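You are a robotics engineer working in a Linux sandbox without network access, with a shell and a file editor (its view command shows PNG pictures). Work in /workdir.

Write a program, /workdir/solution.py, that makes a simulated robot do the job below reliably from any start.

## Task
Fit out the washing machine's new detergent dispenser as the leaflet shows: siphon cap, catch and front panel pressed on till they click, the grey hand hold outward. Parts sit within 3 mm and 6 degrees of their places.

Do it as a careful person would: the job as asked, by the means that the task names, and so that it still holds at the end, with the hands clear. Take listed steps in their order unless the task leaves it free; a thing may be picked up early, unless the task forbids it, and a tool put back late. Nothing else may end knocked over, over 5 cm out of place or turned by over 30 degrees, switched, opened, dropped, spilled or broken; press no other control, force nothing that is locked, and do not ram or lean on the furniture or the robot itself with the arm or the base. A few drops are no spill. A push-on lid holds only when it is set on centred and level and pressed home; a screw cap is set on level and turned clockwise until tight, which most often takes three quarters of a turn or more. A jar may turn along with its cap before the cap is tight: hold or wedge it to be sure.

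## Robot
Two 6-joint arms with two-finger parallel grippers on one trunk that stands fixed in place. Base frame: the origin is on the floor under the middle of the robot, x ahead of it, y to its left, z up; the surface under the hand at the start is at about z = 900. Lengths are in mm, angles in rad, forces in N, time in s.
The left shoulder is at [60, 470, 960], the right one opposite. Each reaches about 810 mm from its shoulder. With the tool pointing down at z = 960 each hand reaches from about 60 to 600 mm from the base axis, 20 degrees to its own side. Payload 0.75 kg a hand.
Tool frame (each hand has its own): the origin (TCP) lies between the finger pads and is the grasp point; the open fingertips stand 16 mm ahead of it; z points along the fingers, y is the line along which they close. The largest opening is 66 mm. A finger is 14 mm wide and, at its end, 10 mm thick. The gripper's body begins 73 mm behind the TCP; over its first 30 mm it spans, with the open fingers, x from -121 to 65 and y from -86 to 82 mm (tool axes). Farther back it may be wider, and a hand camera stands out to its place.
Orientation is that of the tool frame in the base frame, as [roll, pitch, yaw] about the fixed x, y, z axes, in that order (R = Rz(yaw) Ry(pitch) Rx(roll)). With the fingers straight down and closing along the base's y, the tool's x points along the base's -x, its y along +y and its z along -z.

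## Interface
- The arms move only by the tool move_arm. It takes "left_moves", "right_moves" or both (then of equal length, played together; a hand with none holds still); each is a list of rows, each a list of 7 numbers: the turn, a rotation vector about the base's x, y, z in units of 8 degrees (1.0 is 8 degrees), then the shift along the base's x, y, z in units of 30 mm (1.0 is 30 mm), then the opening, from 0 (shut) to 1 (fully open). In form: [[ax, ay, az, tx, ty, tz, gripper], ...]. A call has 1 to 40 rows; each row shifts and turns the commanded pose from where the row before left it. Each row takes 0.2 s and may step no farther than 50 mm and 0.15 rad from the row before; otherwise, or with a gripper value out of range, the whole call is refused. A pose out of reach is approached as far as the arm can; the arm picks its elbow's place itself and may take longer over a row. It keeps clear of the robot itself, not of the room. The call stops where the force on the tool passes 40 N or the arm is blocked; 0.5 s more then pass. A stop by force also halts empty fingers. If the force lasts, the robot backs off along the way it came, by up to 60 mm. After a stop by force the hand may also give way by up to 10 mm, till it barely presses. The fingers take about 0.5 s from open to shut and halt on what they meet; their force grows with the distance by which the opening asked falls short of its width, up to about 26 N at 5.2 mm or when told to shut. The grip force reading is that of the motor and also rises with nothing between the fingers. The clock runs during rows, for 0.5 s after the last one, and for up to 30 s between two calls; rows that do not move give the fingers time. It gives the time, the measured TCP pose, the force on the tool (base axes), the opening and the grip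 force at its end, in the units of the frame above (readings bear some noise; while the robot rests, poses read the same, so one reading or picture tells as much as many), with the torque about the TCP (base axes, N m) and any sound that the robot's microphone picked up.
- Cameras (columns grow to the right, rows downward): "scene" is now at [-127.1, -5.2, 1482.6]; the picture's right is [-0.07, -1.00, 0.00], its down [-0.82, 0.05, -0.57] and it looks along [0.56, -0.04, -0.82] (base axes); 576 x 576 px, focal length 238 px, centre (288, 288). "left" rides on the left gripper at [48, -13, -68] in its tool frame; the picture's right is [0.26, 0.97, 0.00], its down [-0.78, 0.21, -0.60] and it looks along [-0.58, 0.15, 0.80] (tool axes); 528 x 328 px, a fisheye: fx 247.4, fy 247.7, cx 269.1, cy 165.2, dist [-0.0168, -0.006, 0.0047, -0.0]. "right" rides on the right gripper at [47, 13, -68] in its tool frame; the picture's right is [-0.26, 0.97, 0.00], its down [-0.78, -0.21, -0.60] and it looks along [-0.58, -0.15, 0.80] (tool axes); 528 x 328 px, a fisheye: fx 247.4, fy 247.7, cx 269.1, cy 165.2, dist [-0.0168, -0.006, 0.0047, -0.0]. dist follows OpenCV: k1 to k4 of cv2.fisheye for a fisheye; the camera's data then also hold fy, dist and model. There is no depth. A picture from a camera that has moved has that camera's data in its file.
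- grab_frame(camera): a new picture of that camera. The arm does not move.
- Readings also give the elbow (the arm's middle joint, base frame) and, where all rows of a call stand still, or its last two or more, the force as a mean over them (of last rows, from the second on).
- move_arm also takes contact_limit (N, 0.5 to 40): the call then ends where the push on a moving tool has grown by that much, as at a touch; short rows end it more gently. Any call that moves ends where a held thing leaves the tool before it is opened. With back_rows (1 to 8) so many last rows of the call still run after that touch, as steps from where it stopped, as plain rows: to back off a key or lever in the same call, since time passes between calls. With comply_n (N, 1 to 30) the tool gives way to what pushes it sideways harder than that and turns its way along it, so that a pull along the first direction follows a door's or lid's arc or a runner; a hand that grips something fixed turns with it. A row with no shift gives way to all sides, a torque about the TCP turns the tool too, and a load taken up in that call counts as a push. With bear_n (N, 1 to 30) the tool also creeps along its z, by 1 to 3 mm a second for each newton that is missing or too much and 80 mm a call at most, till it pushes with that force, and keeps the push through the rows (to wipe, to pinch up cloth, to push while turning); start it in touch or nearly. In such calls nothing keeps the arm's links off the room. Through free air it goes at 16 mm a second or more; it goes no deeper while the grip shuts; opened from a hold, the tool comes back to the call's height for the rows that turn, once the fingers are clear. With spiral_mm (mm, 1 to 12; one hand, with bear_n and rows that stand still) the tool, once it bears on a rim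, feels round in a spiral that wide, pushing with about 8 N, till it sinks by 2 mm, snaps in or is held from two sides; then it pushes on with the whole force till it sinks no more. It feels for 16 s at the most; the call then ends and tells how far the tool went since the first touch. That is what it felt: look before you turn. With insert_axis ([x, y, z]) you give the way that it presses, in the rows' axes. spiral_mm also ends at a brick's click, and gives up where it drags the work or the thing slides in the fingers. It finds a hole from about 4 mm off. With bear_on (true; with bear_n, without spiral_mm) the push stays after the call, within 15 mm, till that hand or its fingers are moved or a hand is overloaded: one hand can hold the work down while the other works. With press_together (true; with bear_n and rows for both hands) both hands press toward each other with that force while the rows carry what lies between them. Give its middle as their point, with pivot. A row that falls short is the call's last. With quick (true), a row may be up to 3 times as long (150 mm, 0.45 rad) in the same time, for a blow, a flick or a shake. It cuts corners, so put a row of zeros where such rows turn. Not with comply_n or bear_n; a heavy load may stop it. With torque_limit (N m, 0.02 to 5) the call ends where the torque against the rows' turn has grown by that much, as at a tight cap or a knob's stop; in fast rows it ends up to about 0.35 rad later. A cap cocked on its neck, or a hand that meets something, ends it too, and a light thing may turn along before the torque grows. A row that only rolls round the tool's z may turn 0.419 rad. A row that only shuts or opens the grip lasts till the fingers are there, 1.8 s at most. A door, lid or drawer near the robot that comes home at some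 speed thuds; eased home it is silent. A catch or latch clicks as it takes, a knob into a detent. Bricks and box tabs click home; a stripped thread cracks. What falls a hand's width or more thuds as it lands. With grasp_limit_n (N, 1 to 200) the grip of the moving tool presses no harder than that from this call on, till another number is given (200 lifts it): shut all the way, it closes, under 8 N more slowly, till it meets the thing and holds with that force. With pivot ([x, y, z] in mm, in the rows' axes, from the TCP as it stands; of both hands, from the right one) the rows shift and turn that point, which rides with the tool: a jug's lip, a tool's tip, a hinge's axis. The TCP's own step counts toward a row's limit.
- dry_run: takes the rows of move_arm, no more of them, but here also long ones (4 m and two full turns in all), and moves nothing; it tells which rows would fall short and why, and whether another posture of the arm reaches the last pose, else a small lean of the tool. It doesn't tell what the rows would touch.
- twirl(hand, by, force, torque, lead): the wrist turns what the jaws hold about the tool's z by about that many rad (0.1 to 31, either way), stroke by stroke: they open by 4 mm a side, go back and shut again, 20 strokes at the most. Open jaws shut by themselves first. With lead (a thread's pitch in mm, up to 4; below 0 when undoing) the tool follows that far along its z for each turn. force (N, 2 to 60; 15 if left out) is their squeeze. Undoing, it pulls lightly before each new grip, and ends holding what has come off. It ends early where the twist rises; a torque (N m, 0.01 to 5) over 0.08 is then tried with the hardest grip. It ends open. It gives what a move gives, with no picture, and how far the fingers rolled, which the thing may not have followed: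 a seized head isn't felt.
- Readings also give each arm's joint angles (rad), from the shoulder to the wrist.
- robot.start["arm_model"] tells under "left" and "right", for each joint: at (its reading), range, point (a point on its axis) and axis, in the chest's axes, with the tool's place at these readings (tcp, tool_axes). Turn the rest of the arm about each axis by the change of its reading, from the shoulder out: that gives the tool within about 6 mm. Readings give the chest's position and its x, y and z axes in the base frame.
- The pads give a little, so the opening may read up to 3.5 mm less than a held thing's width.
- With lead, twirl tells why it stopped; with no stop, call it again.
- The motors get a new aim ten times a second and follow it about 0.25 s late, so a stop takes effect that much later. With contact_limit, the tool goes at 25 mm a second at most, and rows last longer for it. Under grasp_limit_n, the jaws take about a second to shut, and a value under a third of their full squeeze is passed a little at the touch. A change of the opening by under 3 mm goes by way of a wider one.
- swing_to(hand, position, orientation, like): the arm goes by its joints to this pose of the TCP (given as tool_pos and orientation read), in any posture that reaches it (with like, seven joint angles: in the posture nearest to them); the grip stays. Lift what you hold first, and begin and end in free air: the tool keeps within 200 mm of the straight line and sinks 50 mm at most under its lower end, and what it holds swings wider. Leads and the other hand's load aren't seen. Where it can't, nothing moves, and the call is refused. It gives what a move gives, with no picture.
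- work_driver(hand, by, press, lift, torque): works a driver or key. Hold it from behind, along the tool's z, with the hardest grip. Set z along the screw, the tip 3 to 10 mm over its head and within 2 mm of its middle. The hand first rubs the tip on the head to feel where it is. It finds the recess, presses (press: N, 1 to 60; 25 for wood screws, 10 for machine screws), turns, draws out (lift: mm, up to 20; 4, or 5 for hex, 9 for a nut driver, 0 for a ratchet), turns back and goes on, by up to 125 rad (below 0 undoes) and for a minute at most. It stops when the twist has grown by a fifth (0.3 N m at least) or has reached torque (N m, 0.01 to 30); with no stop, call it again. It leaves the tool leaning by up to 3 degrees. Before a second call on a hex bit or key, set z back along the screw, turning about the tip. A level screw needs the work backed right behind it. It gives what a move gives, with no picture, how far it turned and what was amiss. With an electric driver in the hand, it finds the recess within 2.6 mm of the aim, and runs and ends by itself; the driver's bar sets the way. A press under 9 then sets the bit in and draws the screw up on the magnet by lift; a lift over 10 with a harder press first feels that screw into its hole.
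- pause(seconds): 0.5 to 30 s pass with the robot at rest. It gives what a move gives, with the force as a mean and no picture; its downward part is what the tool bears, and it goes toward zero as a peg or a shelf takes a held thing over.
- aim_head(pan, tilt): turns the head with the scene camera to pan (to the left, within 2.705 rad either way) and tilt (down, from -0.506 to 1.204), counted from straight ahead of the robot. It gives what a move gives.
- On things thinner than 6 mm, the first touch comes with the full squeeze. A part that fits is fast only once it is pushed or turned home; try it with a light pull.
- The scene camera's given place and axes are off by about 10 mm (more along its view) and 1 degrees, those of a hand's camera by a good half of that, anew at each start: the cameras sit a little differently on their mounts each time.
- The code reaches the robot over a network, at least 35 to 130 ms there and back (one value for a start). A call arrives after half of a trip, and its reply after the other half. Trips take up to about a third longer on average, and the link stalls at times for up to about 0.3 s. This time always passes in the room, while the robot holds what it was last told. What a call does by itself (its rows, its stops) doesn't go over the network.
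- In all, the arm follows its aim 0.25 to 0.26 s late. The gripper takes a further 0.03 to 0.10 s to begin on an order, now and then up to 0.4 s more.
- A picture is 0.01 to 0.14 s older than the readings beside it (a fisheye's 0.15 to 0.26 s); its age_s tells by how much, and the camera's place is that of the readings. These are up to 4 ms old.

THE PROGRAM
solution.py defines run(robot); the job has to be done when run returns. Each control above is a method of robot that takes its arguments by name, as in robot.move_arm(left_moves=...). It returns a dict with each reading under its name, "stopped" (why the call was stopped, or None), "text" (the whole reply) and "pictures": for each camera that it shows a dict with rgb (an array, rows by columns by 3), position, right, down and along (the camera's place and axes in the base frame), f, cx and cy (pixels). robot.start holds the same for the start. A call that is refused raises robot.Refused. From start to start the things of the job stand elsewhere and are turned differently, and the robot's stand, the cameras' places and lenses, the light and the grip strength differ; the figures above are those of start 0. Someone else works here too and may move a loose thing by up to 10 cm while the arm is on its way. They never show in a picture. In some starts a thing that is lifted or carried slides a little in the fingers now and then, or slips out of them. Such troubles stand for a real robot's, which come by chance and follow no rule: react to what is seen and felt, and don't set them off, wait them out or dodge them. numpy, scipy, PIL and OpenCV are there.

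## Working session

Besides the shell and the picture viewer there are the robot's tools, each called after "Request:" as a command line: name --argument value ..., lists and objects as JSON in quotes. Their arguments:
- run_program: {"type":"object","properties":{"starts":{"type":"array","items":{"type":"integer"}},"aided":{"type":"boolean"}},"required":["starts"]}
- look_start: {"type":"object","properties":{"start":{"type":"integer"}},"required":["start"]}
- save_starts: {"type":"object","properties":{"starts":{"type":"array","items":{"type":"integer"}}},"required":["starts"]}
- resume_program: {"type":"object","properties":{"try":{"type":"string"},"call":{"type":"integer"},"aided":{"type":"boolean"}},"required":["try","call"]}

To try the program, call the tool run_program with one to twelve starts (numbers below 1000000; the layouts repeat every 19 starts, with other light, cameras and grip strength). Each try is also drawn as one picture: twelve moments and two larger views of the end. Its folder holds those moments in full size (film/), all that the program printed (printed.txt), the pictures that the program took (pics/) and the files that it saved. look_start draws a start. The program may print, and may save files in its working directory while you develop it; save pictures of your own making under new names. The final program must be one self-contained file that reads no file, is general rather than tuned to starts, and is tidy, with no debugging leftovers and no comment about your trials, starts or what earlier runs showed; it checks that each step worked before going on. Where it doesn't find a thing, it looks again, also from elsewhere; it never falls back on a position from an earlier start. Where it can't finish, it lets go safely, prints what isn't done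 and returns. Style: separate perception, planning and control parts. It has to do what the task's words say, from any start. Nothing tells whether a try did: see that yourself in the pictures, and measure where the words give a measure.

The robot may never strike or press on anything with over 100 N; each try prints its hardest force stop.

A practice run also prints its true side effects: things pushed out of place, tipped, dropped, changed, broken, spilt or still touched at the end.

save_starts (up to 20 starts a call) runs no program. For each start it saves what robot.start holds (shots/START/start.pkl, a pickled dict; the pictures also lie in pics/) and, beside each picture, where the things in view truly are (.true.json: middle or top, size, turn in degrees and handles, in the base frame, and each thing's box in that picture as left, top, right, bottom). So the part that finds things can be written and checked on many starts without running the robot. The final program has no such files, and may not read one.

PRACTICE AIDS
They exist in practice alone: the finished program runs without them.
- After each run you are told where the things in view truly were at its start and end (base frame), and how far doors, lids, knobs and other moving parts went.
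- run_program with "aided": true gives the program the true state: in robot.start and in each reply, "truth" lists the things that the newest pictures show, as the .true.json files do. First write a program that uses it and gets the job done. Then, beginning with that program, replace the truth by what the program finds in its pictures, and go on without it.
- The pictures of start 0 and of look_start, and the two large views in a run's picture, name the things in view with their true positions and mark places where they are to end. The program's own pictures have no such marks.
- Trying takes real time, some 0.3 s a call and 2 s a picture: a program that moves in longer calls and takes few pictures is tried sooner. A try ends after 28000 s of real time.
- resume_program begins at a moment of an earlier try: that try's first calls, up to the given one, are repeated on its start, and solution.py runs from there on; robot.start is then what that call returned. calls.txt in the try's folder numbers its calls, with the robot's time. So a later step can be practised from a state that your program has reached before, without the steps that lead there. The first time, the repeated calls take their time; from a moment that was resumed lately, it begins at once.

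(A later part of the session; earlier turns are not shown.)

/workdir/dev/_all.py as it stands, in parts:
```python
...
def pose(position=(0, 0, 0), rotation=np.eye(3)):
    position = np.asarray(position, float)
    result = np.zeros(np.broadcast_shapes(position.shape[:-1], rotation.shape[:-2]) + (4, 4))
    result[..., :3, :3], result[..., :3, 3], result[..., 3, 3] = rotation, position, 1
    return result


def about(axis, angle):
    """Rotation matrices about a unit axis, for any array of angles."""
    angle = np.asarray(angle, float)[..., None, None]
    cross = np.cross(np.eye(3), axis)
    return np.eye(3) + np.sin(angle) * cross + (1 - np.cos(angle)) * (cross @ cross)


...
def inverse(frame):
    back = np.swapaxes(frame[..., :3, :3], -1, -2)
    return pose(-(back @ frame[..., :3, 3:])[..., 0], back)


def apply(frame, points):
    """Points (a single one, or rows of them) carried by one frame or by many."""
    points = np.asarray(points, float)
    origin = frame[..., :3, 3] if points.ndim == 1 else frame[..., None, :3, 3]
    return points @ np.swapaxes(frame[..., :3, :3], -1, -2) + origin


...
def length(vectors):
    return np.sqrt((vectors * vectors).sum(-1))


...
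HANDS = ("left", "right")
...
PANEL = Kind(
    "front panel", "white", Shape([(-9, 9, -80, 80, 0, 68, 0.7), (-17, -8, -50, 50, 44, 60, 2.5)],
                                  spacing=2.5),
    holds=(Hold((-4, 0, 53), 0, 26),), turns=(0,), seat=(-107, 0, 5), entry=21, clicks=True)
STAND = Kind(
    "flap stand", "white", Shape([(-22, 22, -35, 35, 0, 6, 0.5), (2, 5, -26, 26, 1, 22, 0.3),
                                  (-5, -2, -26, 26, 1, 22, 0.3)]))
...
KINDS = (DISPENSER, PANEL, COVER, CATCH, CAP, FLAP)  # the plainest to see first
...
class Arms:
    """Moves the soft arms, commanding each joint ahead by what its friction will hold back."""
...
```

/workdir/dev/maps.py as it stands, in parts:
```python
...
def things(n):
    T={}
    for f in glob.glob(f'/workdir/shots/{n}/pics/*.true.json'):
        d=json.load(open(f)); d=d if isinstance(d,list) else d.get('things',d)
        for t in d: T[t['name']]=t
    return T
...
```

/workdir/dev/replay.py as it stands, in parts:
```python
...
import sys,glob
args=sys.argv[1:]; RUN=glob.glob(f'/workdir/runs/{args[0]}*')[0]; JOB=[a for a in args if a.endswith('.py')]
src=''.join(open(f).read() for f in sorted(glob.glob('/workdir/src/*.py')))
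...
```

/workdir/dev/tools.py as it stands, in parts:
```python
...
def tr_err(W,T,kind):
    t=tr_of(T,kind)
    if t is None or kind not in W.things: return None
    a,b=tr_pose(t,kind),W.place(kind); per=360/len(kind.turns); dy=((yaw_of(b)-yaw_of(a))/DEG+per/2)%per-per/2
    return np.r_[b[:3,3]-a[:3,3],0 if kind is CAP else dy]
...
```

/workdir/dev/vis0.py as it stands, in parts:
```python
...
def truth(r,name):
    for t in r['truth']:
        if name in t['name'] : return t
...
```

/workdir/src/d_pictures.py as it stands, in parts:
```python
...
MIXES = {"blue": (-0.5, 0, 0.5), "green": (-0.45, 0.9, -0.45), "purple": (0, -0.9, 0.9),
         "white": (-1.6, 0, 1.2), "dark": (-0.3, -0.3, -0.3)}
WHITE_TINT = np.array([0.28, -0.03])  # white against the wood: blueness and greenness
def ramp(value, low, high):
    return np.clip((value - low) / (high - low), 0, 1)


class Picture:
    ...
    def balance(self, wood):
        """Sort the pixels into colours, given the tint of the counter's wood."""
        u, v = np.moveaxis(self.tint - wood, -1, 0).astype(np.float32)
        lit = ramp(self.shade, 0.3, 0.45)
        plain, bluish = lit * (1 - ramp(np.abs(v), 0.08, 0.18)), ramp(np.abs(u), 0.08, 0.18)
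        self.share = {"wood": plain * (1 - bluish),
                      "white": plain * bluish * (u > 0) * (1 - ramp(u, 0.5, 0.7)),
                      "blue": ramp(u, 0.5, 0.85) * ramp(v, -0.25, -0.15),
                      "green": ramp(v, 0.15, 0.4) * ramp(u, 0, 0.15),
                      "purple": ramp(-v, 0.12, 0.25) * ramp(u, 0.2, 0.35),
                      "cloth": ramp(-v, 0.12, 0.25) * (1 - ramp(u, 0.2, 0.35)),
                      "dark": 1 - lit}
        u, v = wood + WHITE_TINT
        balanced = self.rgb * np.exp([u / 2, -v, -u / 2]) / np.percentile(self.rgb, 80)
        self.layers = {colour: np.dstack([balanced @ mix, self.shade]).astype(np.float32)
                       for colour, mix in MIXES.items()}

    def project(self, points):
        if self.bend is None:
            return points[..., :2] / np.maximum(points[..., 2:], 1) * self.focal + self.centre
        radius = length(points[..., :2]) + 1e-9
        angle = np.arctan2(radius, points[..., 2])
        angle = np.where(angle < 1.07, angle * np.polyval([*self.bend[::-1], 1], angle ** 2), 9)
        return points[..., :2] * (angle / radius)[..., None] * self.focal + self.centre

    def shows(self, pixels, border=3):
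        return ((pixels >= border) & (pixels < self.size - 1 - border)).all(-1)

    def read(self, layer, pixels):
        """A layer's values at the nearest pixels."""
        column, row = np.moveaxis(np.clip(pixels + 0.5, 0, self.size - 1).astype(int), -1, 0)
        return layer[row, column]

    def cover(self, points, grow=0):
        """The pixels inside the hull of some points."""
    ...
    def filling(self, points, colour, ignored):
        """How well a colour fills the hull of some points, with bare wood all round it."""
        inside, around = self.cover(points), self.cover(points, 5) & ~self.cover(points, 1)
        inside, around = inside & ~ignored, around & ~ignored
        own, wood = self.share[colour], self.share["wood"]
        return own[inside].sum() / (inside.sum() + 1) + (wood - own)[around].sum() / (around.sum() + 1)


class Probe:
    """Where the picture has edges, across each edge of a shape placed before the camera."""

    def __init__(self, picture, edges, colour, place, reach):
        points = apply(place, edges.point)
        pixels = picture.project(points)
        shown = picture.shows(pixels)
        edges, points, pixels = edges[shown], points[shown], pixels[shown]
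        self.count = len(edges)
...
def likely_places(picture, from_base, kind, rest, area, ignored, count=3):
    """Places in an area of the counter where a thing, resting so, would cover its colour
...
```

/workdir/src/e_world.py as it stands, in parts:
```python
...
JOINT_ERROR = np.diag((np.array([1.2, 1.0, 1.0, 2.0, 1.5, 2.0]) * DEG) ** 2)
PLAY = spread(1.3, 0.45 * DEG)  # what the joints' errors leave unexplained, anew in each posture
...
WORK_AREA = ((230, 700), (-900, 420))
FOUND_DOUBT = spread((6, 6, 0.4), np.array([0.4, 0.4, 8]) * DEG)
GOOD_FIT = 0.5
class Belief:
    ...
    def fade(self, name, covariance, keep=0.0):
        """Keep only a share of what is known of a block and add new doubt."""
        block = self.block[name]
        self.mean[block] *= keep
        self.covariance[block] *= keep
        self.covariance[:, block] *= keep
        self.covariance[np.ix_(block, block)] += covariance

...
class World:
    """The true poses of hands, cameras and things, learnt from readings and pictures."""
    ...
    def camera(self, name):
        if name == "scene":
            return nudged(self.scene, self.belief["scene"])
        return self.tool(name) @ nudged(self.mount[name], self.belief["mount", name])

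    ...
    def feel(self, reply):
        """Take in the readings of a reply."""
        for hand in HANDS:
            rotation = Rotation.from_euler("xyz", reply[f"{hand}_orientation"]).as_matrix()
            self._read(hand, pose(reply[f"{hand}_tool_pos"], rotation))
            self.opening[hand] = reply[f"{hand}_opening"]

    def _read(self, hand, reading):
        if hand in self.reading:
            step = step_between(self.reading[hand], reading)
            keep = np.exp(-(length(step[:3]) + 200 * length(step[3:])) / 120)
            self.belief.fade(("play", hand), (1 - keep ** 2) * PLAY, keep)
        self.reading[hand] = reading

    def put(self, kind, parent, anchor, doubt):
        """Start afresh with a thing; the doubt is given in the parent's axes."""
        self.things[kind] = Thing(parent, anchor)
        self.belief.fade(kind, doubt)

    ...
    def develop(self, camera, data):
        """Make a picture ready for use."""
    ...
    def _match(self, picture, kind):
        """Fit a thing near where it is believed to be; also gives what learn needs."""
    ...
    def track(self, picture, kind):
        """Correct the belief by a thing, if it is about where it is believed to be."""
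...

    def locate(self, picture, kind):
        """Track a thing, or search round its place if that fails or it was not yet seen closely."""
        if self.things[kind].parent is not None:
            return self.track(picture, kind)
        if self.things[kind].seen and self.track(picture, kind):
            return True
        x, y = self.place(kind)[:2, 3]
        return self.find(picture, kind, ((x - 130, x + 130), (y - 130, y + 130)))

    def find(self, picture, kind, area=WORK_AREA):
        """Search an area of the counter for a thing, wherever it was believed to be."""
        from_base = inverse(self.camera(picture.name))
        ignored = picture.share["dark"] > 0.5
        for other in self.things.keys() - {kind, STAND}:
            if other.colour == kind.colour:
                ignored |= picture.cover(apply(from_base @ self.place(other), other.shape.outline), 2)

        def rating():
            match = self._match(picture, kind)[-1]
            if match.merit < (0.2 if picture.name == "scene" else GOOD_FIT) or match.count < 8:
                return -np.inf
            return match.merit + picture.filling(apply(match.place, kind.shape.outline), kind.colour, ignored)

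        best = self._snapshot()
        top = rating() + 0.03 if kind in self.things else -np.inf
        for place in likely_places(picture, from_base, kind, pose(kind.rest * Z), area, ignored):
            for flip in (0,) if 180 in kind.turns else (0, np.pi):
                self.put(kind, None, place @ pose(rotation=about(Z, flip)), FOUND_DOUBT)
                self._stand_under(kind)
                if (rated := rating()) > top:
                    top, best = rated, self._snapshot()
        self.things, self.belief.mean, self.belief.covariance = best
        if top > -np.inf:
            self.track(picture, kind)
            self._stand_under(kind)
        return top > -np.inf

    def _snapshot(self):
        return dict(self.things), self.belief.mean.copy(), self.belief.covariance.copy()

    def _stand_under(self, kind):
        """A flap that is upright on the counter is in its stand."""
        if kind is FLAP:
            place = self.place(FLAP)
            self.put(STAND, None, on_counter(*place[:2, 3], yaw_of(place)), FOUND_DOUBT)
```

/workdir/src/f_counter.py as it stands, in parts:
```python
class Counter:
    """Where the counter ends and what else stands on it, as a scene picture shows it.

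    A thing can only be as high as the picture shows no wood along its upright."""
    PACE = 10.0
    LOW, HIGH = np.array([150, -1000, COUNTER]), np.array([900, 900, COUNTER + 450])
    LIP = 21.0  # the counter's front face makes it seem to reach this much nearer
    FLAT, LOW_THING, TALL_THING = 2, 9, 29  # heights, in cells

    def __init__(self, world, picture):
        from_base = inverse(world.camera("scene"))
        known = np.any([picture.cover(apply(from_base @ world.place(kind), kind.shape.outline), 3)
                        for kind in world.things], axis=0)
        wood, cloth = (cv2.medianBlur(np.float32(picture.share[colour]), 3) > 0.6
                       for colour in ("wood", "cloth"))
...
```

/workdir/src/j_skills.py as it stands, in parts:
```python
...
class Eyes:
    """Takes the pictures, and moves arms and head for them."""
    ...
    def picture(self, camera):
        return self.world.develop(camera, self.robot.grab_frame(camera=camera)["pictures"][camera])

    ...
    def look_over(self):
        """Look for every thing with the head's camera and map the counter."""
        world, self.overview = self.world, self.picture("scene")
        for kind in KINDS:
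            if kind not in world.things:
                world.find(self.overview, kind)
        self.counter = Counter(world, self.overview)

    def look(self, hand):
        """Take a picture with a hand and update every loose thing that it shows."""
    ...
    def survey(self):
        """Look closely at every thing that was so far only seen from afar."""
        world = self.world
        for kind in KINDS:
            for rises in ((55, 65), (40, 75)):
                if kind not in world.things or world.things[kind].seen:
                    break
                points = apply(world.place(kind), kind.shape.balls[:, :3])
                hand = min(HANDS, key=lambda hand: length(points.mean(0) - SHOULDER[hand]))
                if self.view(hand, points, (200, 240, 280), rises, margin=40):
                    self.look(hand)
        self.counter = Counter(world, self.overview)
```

View /workdir/view/a.png

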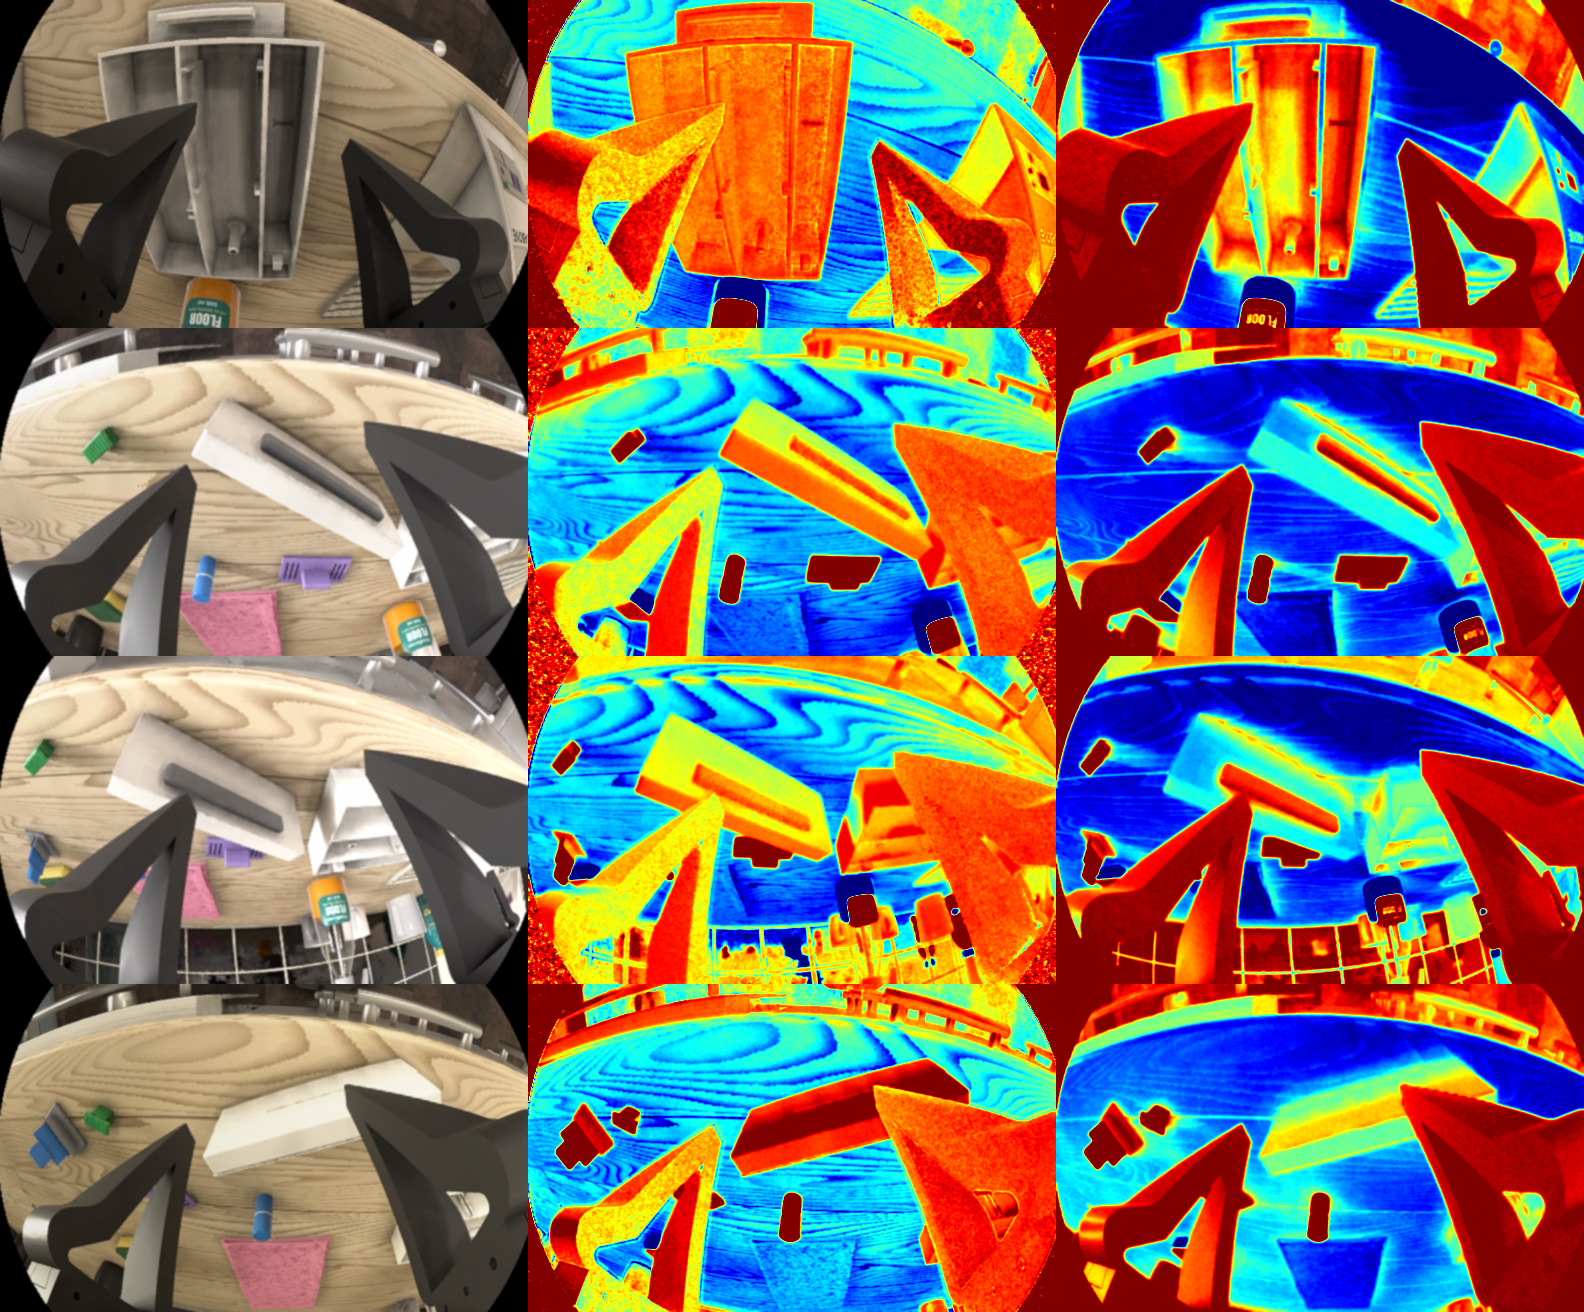

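```bash
cd /workdir && python3 - <<'E'
p='src/d_pictures.py'; s=open(p).read()
s=s.replace('"white": (-1.6, 0, 1.2)','"white": (-1.36, 0, 1.8)')
s=s.replace("ramp(np.abs(u), 0.08, 0.18)","ramp(np.abs(u), 0.07, 0.15)")
s=s.replace("""        balanced = self.rgb * np.exp([u / 2, -v, -u / 2]) / np.percentile(self.rgb, 80)
""","""        around = cv2.GaussianBlur(self.rgb.mean(-1), (0, 0), 8) + 0.3 * np.percentile(self.rgb, 80)
        balanced = self.rgb * np.exp([u / 2, -v, -u / 2]) * 1.3 / around[..., None]
""")
s=s.replace('''class Probe:''','''def hand_hold_agrees(picture, place):
    """Above zero if the panel, placed so, has its grey hand hold where the picture has it."""
    side = np.sign(inverse(place)[0, 3])
    lines = np.array([[(side * x, y, z) for y in range(-40, 41, 8)] for x, z in ((13, 54), (9, 26))])
    pixels = picture.project(apply(place, lines))
    hold, face = picture.read(picture.shade, pixels)
    telling = picture.shows(pixels).all(0) & (face > 0.4)
    return -side * np.clip(0.8 - hold / face, -0.2, 0.2)[telling].sum() / len(telling)


class Probe:''')
open(p,'w').write(s)

p='src/e_world.py'; s=open(p).read()
old=s[s.index("    def locate(self"):s.index("    def _snapshot")]
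new='''    def locate(self, picture, kind):
        """Track a thing, or search round its place if that fails or it was not yet seen closely."""
        thing = self.things[kind]
        if thing.parent is not None:
            return self.track(picture, kind)
        place = self.place(kind)
        reversed_ = kind is PANEL and hand_hold_agrees(
            picture, inverse(self.camera(picture.name)) @ place) < -0.1
        if thing.seen and not reversed_ and self.track(picture, kind):
            return True
        x, y = place[:2, 3]
        return self.find(picture, kind, ((x - 140, x + 140), (y - 140, y + 140)))

    def find(self, picture, kind, area=WORK_AREA):
        """Search an area of the counter for a thing, wherever it was believed to be."""
        from_base = inverse(self.camera(picture.name))
        ignored = picture.share["dark"] > 0.5
        for other in self.things.keys() - {kind, STAND}:
            if other.colour == kind.colour:
                ignored |= picture.cover(apply(from_base @ self.place(other), other.shape.outline), 2)
        top, best = 0, self._snapshot()
        places = likely_places(picture, from_base, kind, pose(kind.rest * Z), area, ignored)
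        for place, flip in itertools.product(places, (0,) if 180 in kind.turns else (0, np.pi)):
            self.put(kind, None, place @ pose(rotation=about(Z, flip)), FOUND_DOUBT)
            self._stand_under(kind)
            match = self._match(picture, kind)[-1]
            rating = match.merit + picture.filling(
                apply(match.place, kind.shape.outline), kind.colour, ignored)
            if kind is PANEL:
                rating += hand_hold_agrees(picture, match.place)
            if rating > top and match.merit > (0.2 if picture.name == "scene" else GOOD_FIT):
                top, best = rating, self._snapshot()
        self.things, self.belief.mean, self.belief.covariance = best
        if top:
            self.track(picture, kind)
            self._stand_under(kind)
        return top > 0

    def adjust_scene(self, picture, rough):
        """Learn how the head's camera sits from things that it showed at rough places, now
        that they have been seen closely. One that seems to have been moved is left out."""
        shifts = {kind: (self.place(kind) - place)[:3, 3] for kind, place in rough.items()
                  if kind in KINDS and kind in self.things and self.things[kind].seen}
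        for kind, shift in shifts.items():
            if length(shift - np.median(list(shifts.values()), axis=0)) < 30:
                self.track(picture, kind)

'''
s=s.replace(old,new)
s=s.replace("""            self.belief.fade(("play", hand), (1 - keep ** 2) * PLAY, keep)
""","""            self.belief.fade(("play", hand), (1 - keep ** 2) * PLAY, keep)
            self.belief.fade(("joints", hand), (1 - keep) * 0.002 * JOINT_ERROR, 1.0)
""")
open(p,'w').write(s)
p='src/j_skills.py'; s=open(p).read()
s=s.replace("""        world = self.world
        for kind in KINDS:
            for rises""","""        world = self.world
        rough = {kind: world.place(kind) for kind, thing in world.things.items() if not thing.seen}
        for kind in KINDS:
            for rises""")
s=s.replace("""                    self.look(hand)
        self.counter =""","""                    self.look(hand)
        world.adjust_scene(self.overview, rough)
        self.counter =""")
open(p,'w').write(s)
p='src/f_counter.py'; s=open(p).read(); s=s.replace("LIP = 21.0","LIP = 8.0"); open(p,'w').write(s)
E
cat > dev/job1r.py <<'E'
def job(robot):
    world=World(robot.start); arms=Arms(robot,world); eyes=Eyes(robot,world,arms); L=robot.robot.L
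    for h in HANDS: world.develop(h,robot.start['pictures'][h])
    for name,k,_ in L[1:]:
        if name!='grab_frame': world.feel(getattr(robot,name)(**k))
        elif k['camera']=='scene': eyes.look_over(); rough={k:world.place(k) for k in world.things}
        else: eyes.look(k['camera'])
    world.adjust_scene(eyes.overview,rough); C=Counter(world,eyes.overview)
    print('RESULT',RUN[-8:],'edge',round(C.edge),*[f"{k.name[:5]} {world.things[k].seen} {tr_err(world,robot.truth.values(),k)[[0,1,3]].round().astype(int)}" for k in KINDS])
    pickle.dump((world.belief.mean,{k.name:world.place(k) for k in world.things},vars(C),list(robot.truth.values())),open(RUN+'/survey.pkl','wb'))
E
cat > dev/par.sh <<'E'
#!/bin/bash
# par.sh "command with {}" items...
export OMP_NUM_THREADS=1 OPENBLAS_NUM_THREADS=1
c="$1"; shift; printf '%s\n' "$@" | xargs -P2 -I{} bash -c "$c"
E
chmod +x dev/par.sh; sed -i "s|RUN=glob.glob(f'/workdir/runs/{args\[0\]}\*')\[0\]|RUN='/workdir/runs/'+args[0]|" dev/replay.py
time dev/par.sh "python3 dev/replay.py {} dev/job1r.py > /tmp/{}.txt" $(ls runs | grep ^007); grep -h RESULT /tmp/007*.txt; grep -h 'see' /tmp/007*.txt | grep -v 'see scene' | awk '{k=$5; for(i=1;i<=NF;i++) if($i~/^q=/) q[k]=q[k]" "substr($i,4)} END{for(k in q) print k,q[k]}'
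```

```text
RESULT 7_start0 edge 293 dispe 1 [-2 10  3] front 1 [ 1  0 -1] cover 3 [ 0 -1 -1] catch 3 [0 0 0] sipho 3 [ 1 -2  0] flap 1 [-2  0  1]
RESULT 7_start1 edge 273 dispe 1 [9 0 0] front 1 [  3   1 180] cover 1 [4 1 0] catch 1 [ 1  0 -1] sipho 2 [3 0 0] flap 2 [ 2  2 -1]
RESULT _start10 edge 263 dispe 2 [0 1 0] front 2 [-1  2  0] cover 1 [-1  1 -1] catch 1 [-2  3  0] sipho 1 [-2  2  0] flap 1 [-2  2  0]
RESULT _start11 edge 313 dispe 2 [ 0 -7  0] front 2 [-2 -7  0] cover 2 [-1 -6 -1] catch 2 [-4 -7  0] sipho 1 [-2 -7  0] flap 1 [-3 -7  0]
RESULT _start13 edge 363 dispe 2 [2 5 1] front 1 [3 6 1] cover 1 [4 7 1] catch 2 [3 5 1] sipho 2 [4 6 0] flap 1 [4 6 0]
RESULT _start14 edge 289 dispe 1 [-5  0  0] front 1 [-3  2  1] cover 1 [-4  0  0] catch 1 [-2  0  1] sipho 1 [-3  0  0] flap 1 [-3  1  0]
RESULT _start17 edge 263 dispe 1 [-7 -2  1] front 1 [  -2   -4 -179] cover 2 [1 2 1] catch 1 [-3  4  3] sipho 1 [-4  5  0] flap 1 [-8 10  5]
RESULT _start18 edge 314 dispe 2 [ 5 -5  0] front 1 [ 4 -5  0] cover 1 [ 4 -4  0] catch 0 [-4 -5 13] sipho 1 [ 4 -4  0] flap 1 [ 2 -4  1]
RESULT 7_start2 edge 259 dispe 2 [37 -9 -5] front 2 [ 9 -3 -4] cover 1 [18 -8 -4] catch 1 [ 2  0 -3] sipho 2 [ 5 -3  0] flap 1 [ 2 -3 -3]
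RESULT 7_start5 edge 353 dispe 0 [-8  3  1] front 1 [-8  5  0] cover 1 [-6  4  1] catch 2 [-7  5  1] sipho 1 [-8  4  0] flap 1 [-9  5  1]
RESULT 7_start7 edge 261 dispe 1 [-2  4 -1] front 2 [-2  7 -1] cover 1 [-4  7  0] catch 2 [-3  8 -1] sipho 2 [-4  8  0] flap 2 [-3  5 -1]
RESULT 7_start9 edge 319 dispe 1 [7 2 0] front 2 [2 4 0] cover 2 [4 3 0] catch 2 [ 2  4 -1] sipho 1 [3 3 0] flap 1 [ 2  4 -1]
front  .86 .87 .75 .91 .85 .93 .90 .77 .88 .81 .93 .86 .85 .79 .91 .83 .78 .79
catch  .70 .68 .81 .77 .76 .77 .76 .73 .71 .78 .73 .69 .80 .79 .78 .58 .59 .62
dispenser  .88 .73 .87 .89 .87 .89 .90 .90 .91 .89 .82 .82 .85 .77 .91 .87
flap  .59 .58 .61 .62 .63 .57 .60 .72 .60 .79 .72 .62 .65 .61
cover  .88 .84 .89 .87 .87 .86 .80 .80 .80 .85 .78 .90 .82 .88 .89 .82 .77
siphon  .82 .85 .84 .86 .87 .85 .85 .81 .86 .86 .88 .84 .83 .85 .85 .88 .84 .85
real	2m40.358s
user	5m3.755s
sys	0m4.024s
```

```bash
cd /workdir && grep -v scene /tmp/007_start2.txt | cut -c1-150 | head -8; grep front /tmp/007_start1.txt /tmp/007_start17.txt | cut -c1-170; python3 dev/replay.py 007_start1 dev/job1r.py -p 5:20 >/dev/null; cp view/a.png view/b.png; python3 dev/replay.py 007_start17 dev/job1r.py -p 5:6 > /dev/null; python3 -c "
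import cv2,numpy as np
a,b=cv2.imread('view/a.png'),cv2.imread('view/b.png'); a[:,950:]=b[:590,950:]; cv2.imwrite('view/a.png',np.vstack([a,b[590:1180]]))"
```

```text
[6 t=22]   see left  dispenser ok  q=0.85 s=6 n=737 d=206 step [-14.8  -6.2  -4.1   3.3  -2.5   0.4] err [45.9  2.9  0.  -7.1]
[8 t=33]   see right dispenser ok  q=0.77 s=39 n=421 d=454 step [ 78.3 -17.2 -20.4   0.1   8.6  -9.1] err [40.  -6.3  0.  -4.1]
[8 t=33]   see right front pan ok  q=0.86 s=8 n=197 d=208 step [-0.4 -2.1  7.3 -0.8  1.4 -0.9] err [ 9.9 -2.1 -0.2 -5. ]
[8 t=33]   see right cover     ok  q=0.82 s=0 n=76 d=288 step [-1.4  0.8  0.8 -0.2  1.9 -2.8] err [19.1 -7.7 -0.  -4.3]
[8 t=33]   see right siphon ca ok  q=0.83 s=0 n=86 d=205 step [ 1.4  0.1 -0.5  0.1  0.1  0.1] err [ 4.6 -2.2  0.1  0. ]
[10 t=45]   see right front pan ok  q=0.85 s=13 n=165 d=288 step [-11.8   2.5  -0.7  -0.1  -0.9   0.3] err [13.  -6.2 -0.2 -3.7]
[10 t=45]   see right catch     ok  q=0.69 s=0 n=78 d=198 step [-0.8 -1.2 -0.6  0.1 -0.6  1.2] err [ 7.4 -4.7 -0.  -2.9]
[10 t=45]   see right siphon ca ok  q=0.85 s=5 n=66 d=252 step [-1.6 -0.3 -0.5  0.1  0.1  0.1] err [10.3 -7.2  0.   0. ]
/tmp/007_start1.txt:[4 t=12]   see scene front pan ok  q=0.89 s=0 n=77 d=789 step [ 2.5 -2.5  1.3  0.1  0.1 -0.2] err [ 7.7 -8.7  0.  -0.9]
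/tmp/007_start1.txt:[8 t=37]   see right front pan ok  q=0.87 s=0 n=228 d=226 step [ 0.1 -0.7 -0.6 -0.1  0.9 -1.8] err [-1.2  4.3  0.   0.7]
/tmp/007_start1.txt:[10 t=47]   see right front pan ok  q=0.75 s=2 n=240 d=230 step [-4.4  1.2  1.4  0.3 -1.3  3.1] err [  -1.7    8.    -0.  -177.4]
/tmp/007_start1.txt:[14 t=64]   see scene front pan ok  q=0.82 s=15 n=76 d=786 step [ 9.6 -5.7  2.8  0.1  1.2  1. ] err [   1.9    2.1    0.  -180. ]
/tmp/007_start1.txt:RESULT 7_start1 edge 273 dispe 1 [9 0 0] front 1 [  3   1 180] cover 1 [4 1 0] catch 1 [ 1  0 -1] sipho 2 [3 0 0] flap 2 [ 2  2 -1]
/tmp/007_start17.txt:[4 t=8]   see scene front pan ok  q=0.90 s=0 n=91 d=786 step [-3.3  1.4 -0.2  0.  -0.3 -0.2] err [-4.  23.1 -0.   0.5]
/tmp/007_start17.txt:[6 t=23]   see left  front pan ok  q=0.81 s=2 n=83 d=406 step [-9.1 -4.8 -4.4 -0.4 -6.   8.1] err [-13.9  -5.    0.  177.5]
/tmp/007_start17.txt:[10 t=45]   see scene front pan ok  q=0.53 s=16 n=94 d=787 step [ 0.6 -5.2  3.   0.  -0.8 -1. ] err [  -1.6   -3.9    0.2 -179.2]
/tmp/007_start17.txt:RESULT _start17 edge 263 dispe 1 [-7 -2  1] front 1 [  -2   -4 -179] cover 2 [1 2 1] catch 1 [-3  4  3] sipho 1 [-4  5  0] flap 1 [-8 10  5]
```

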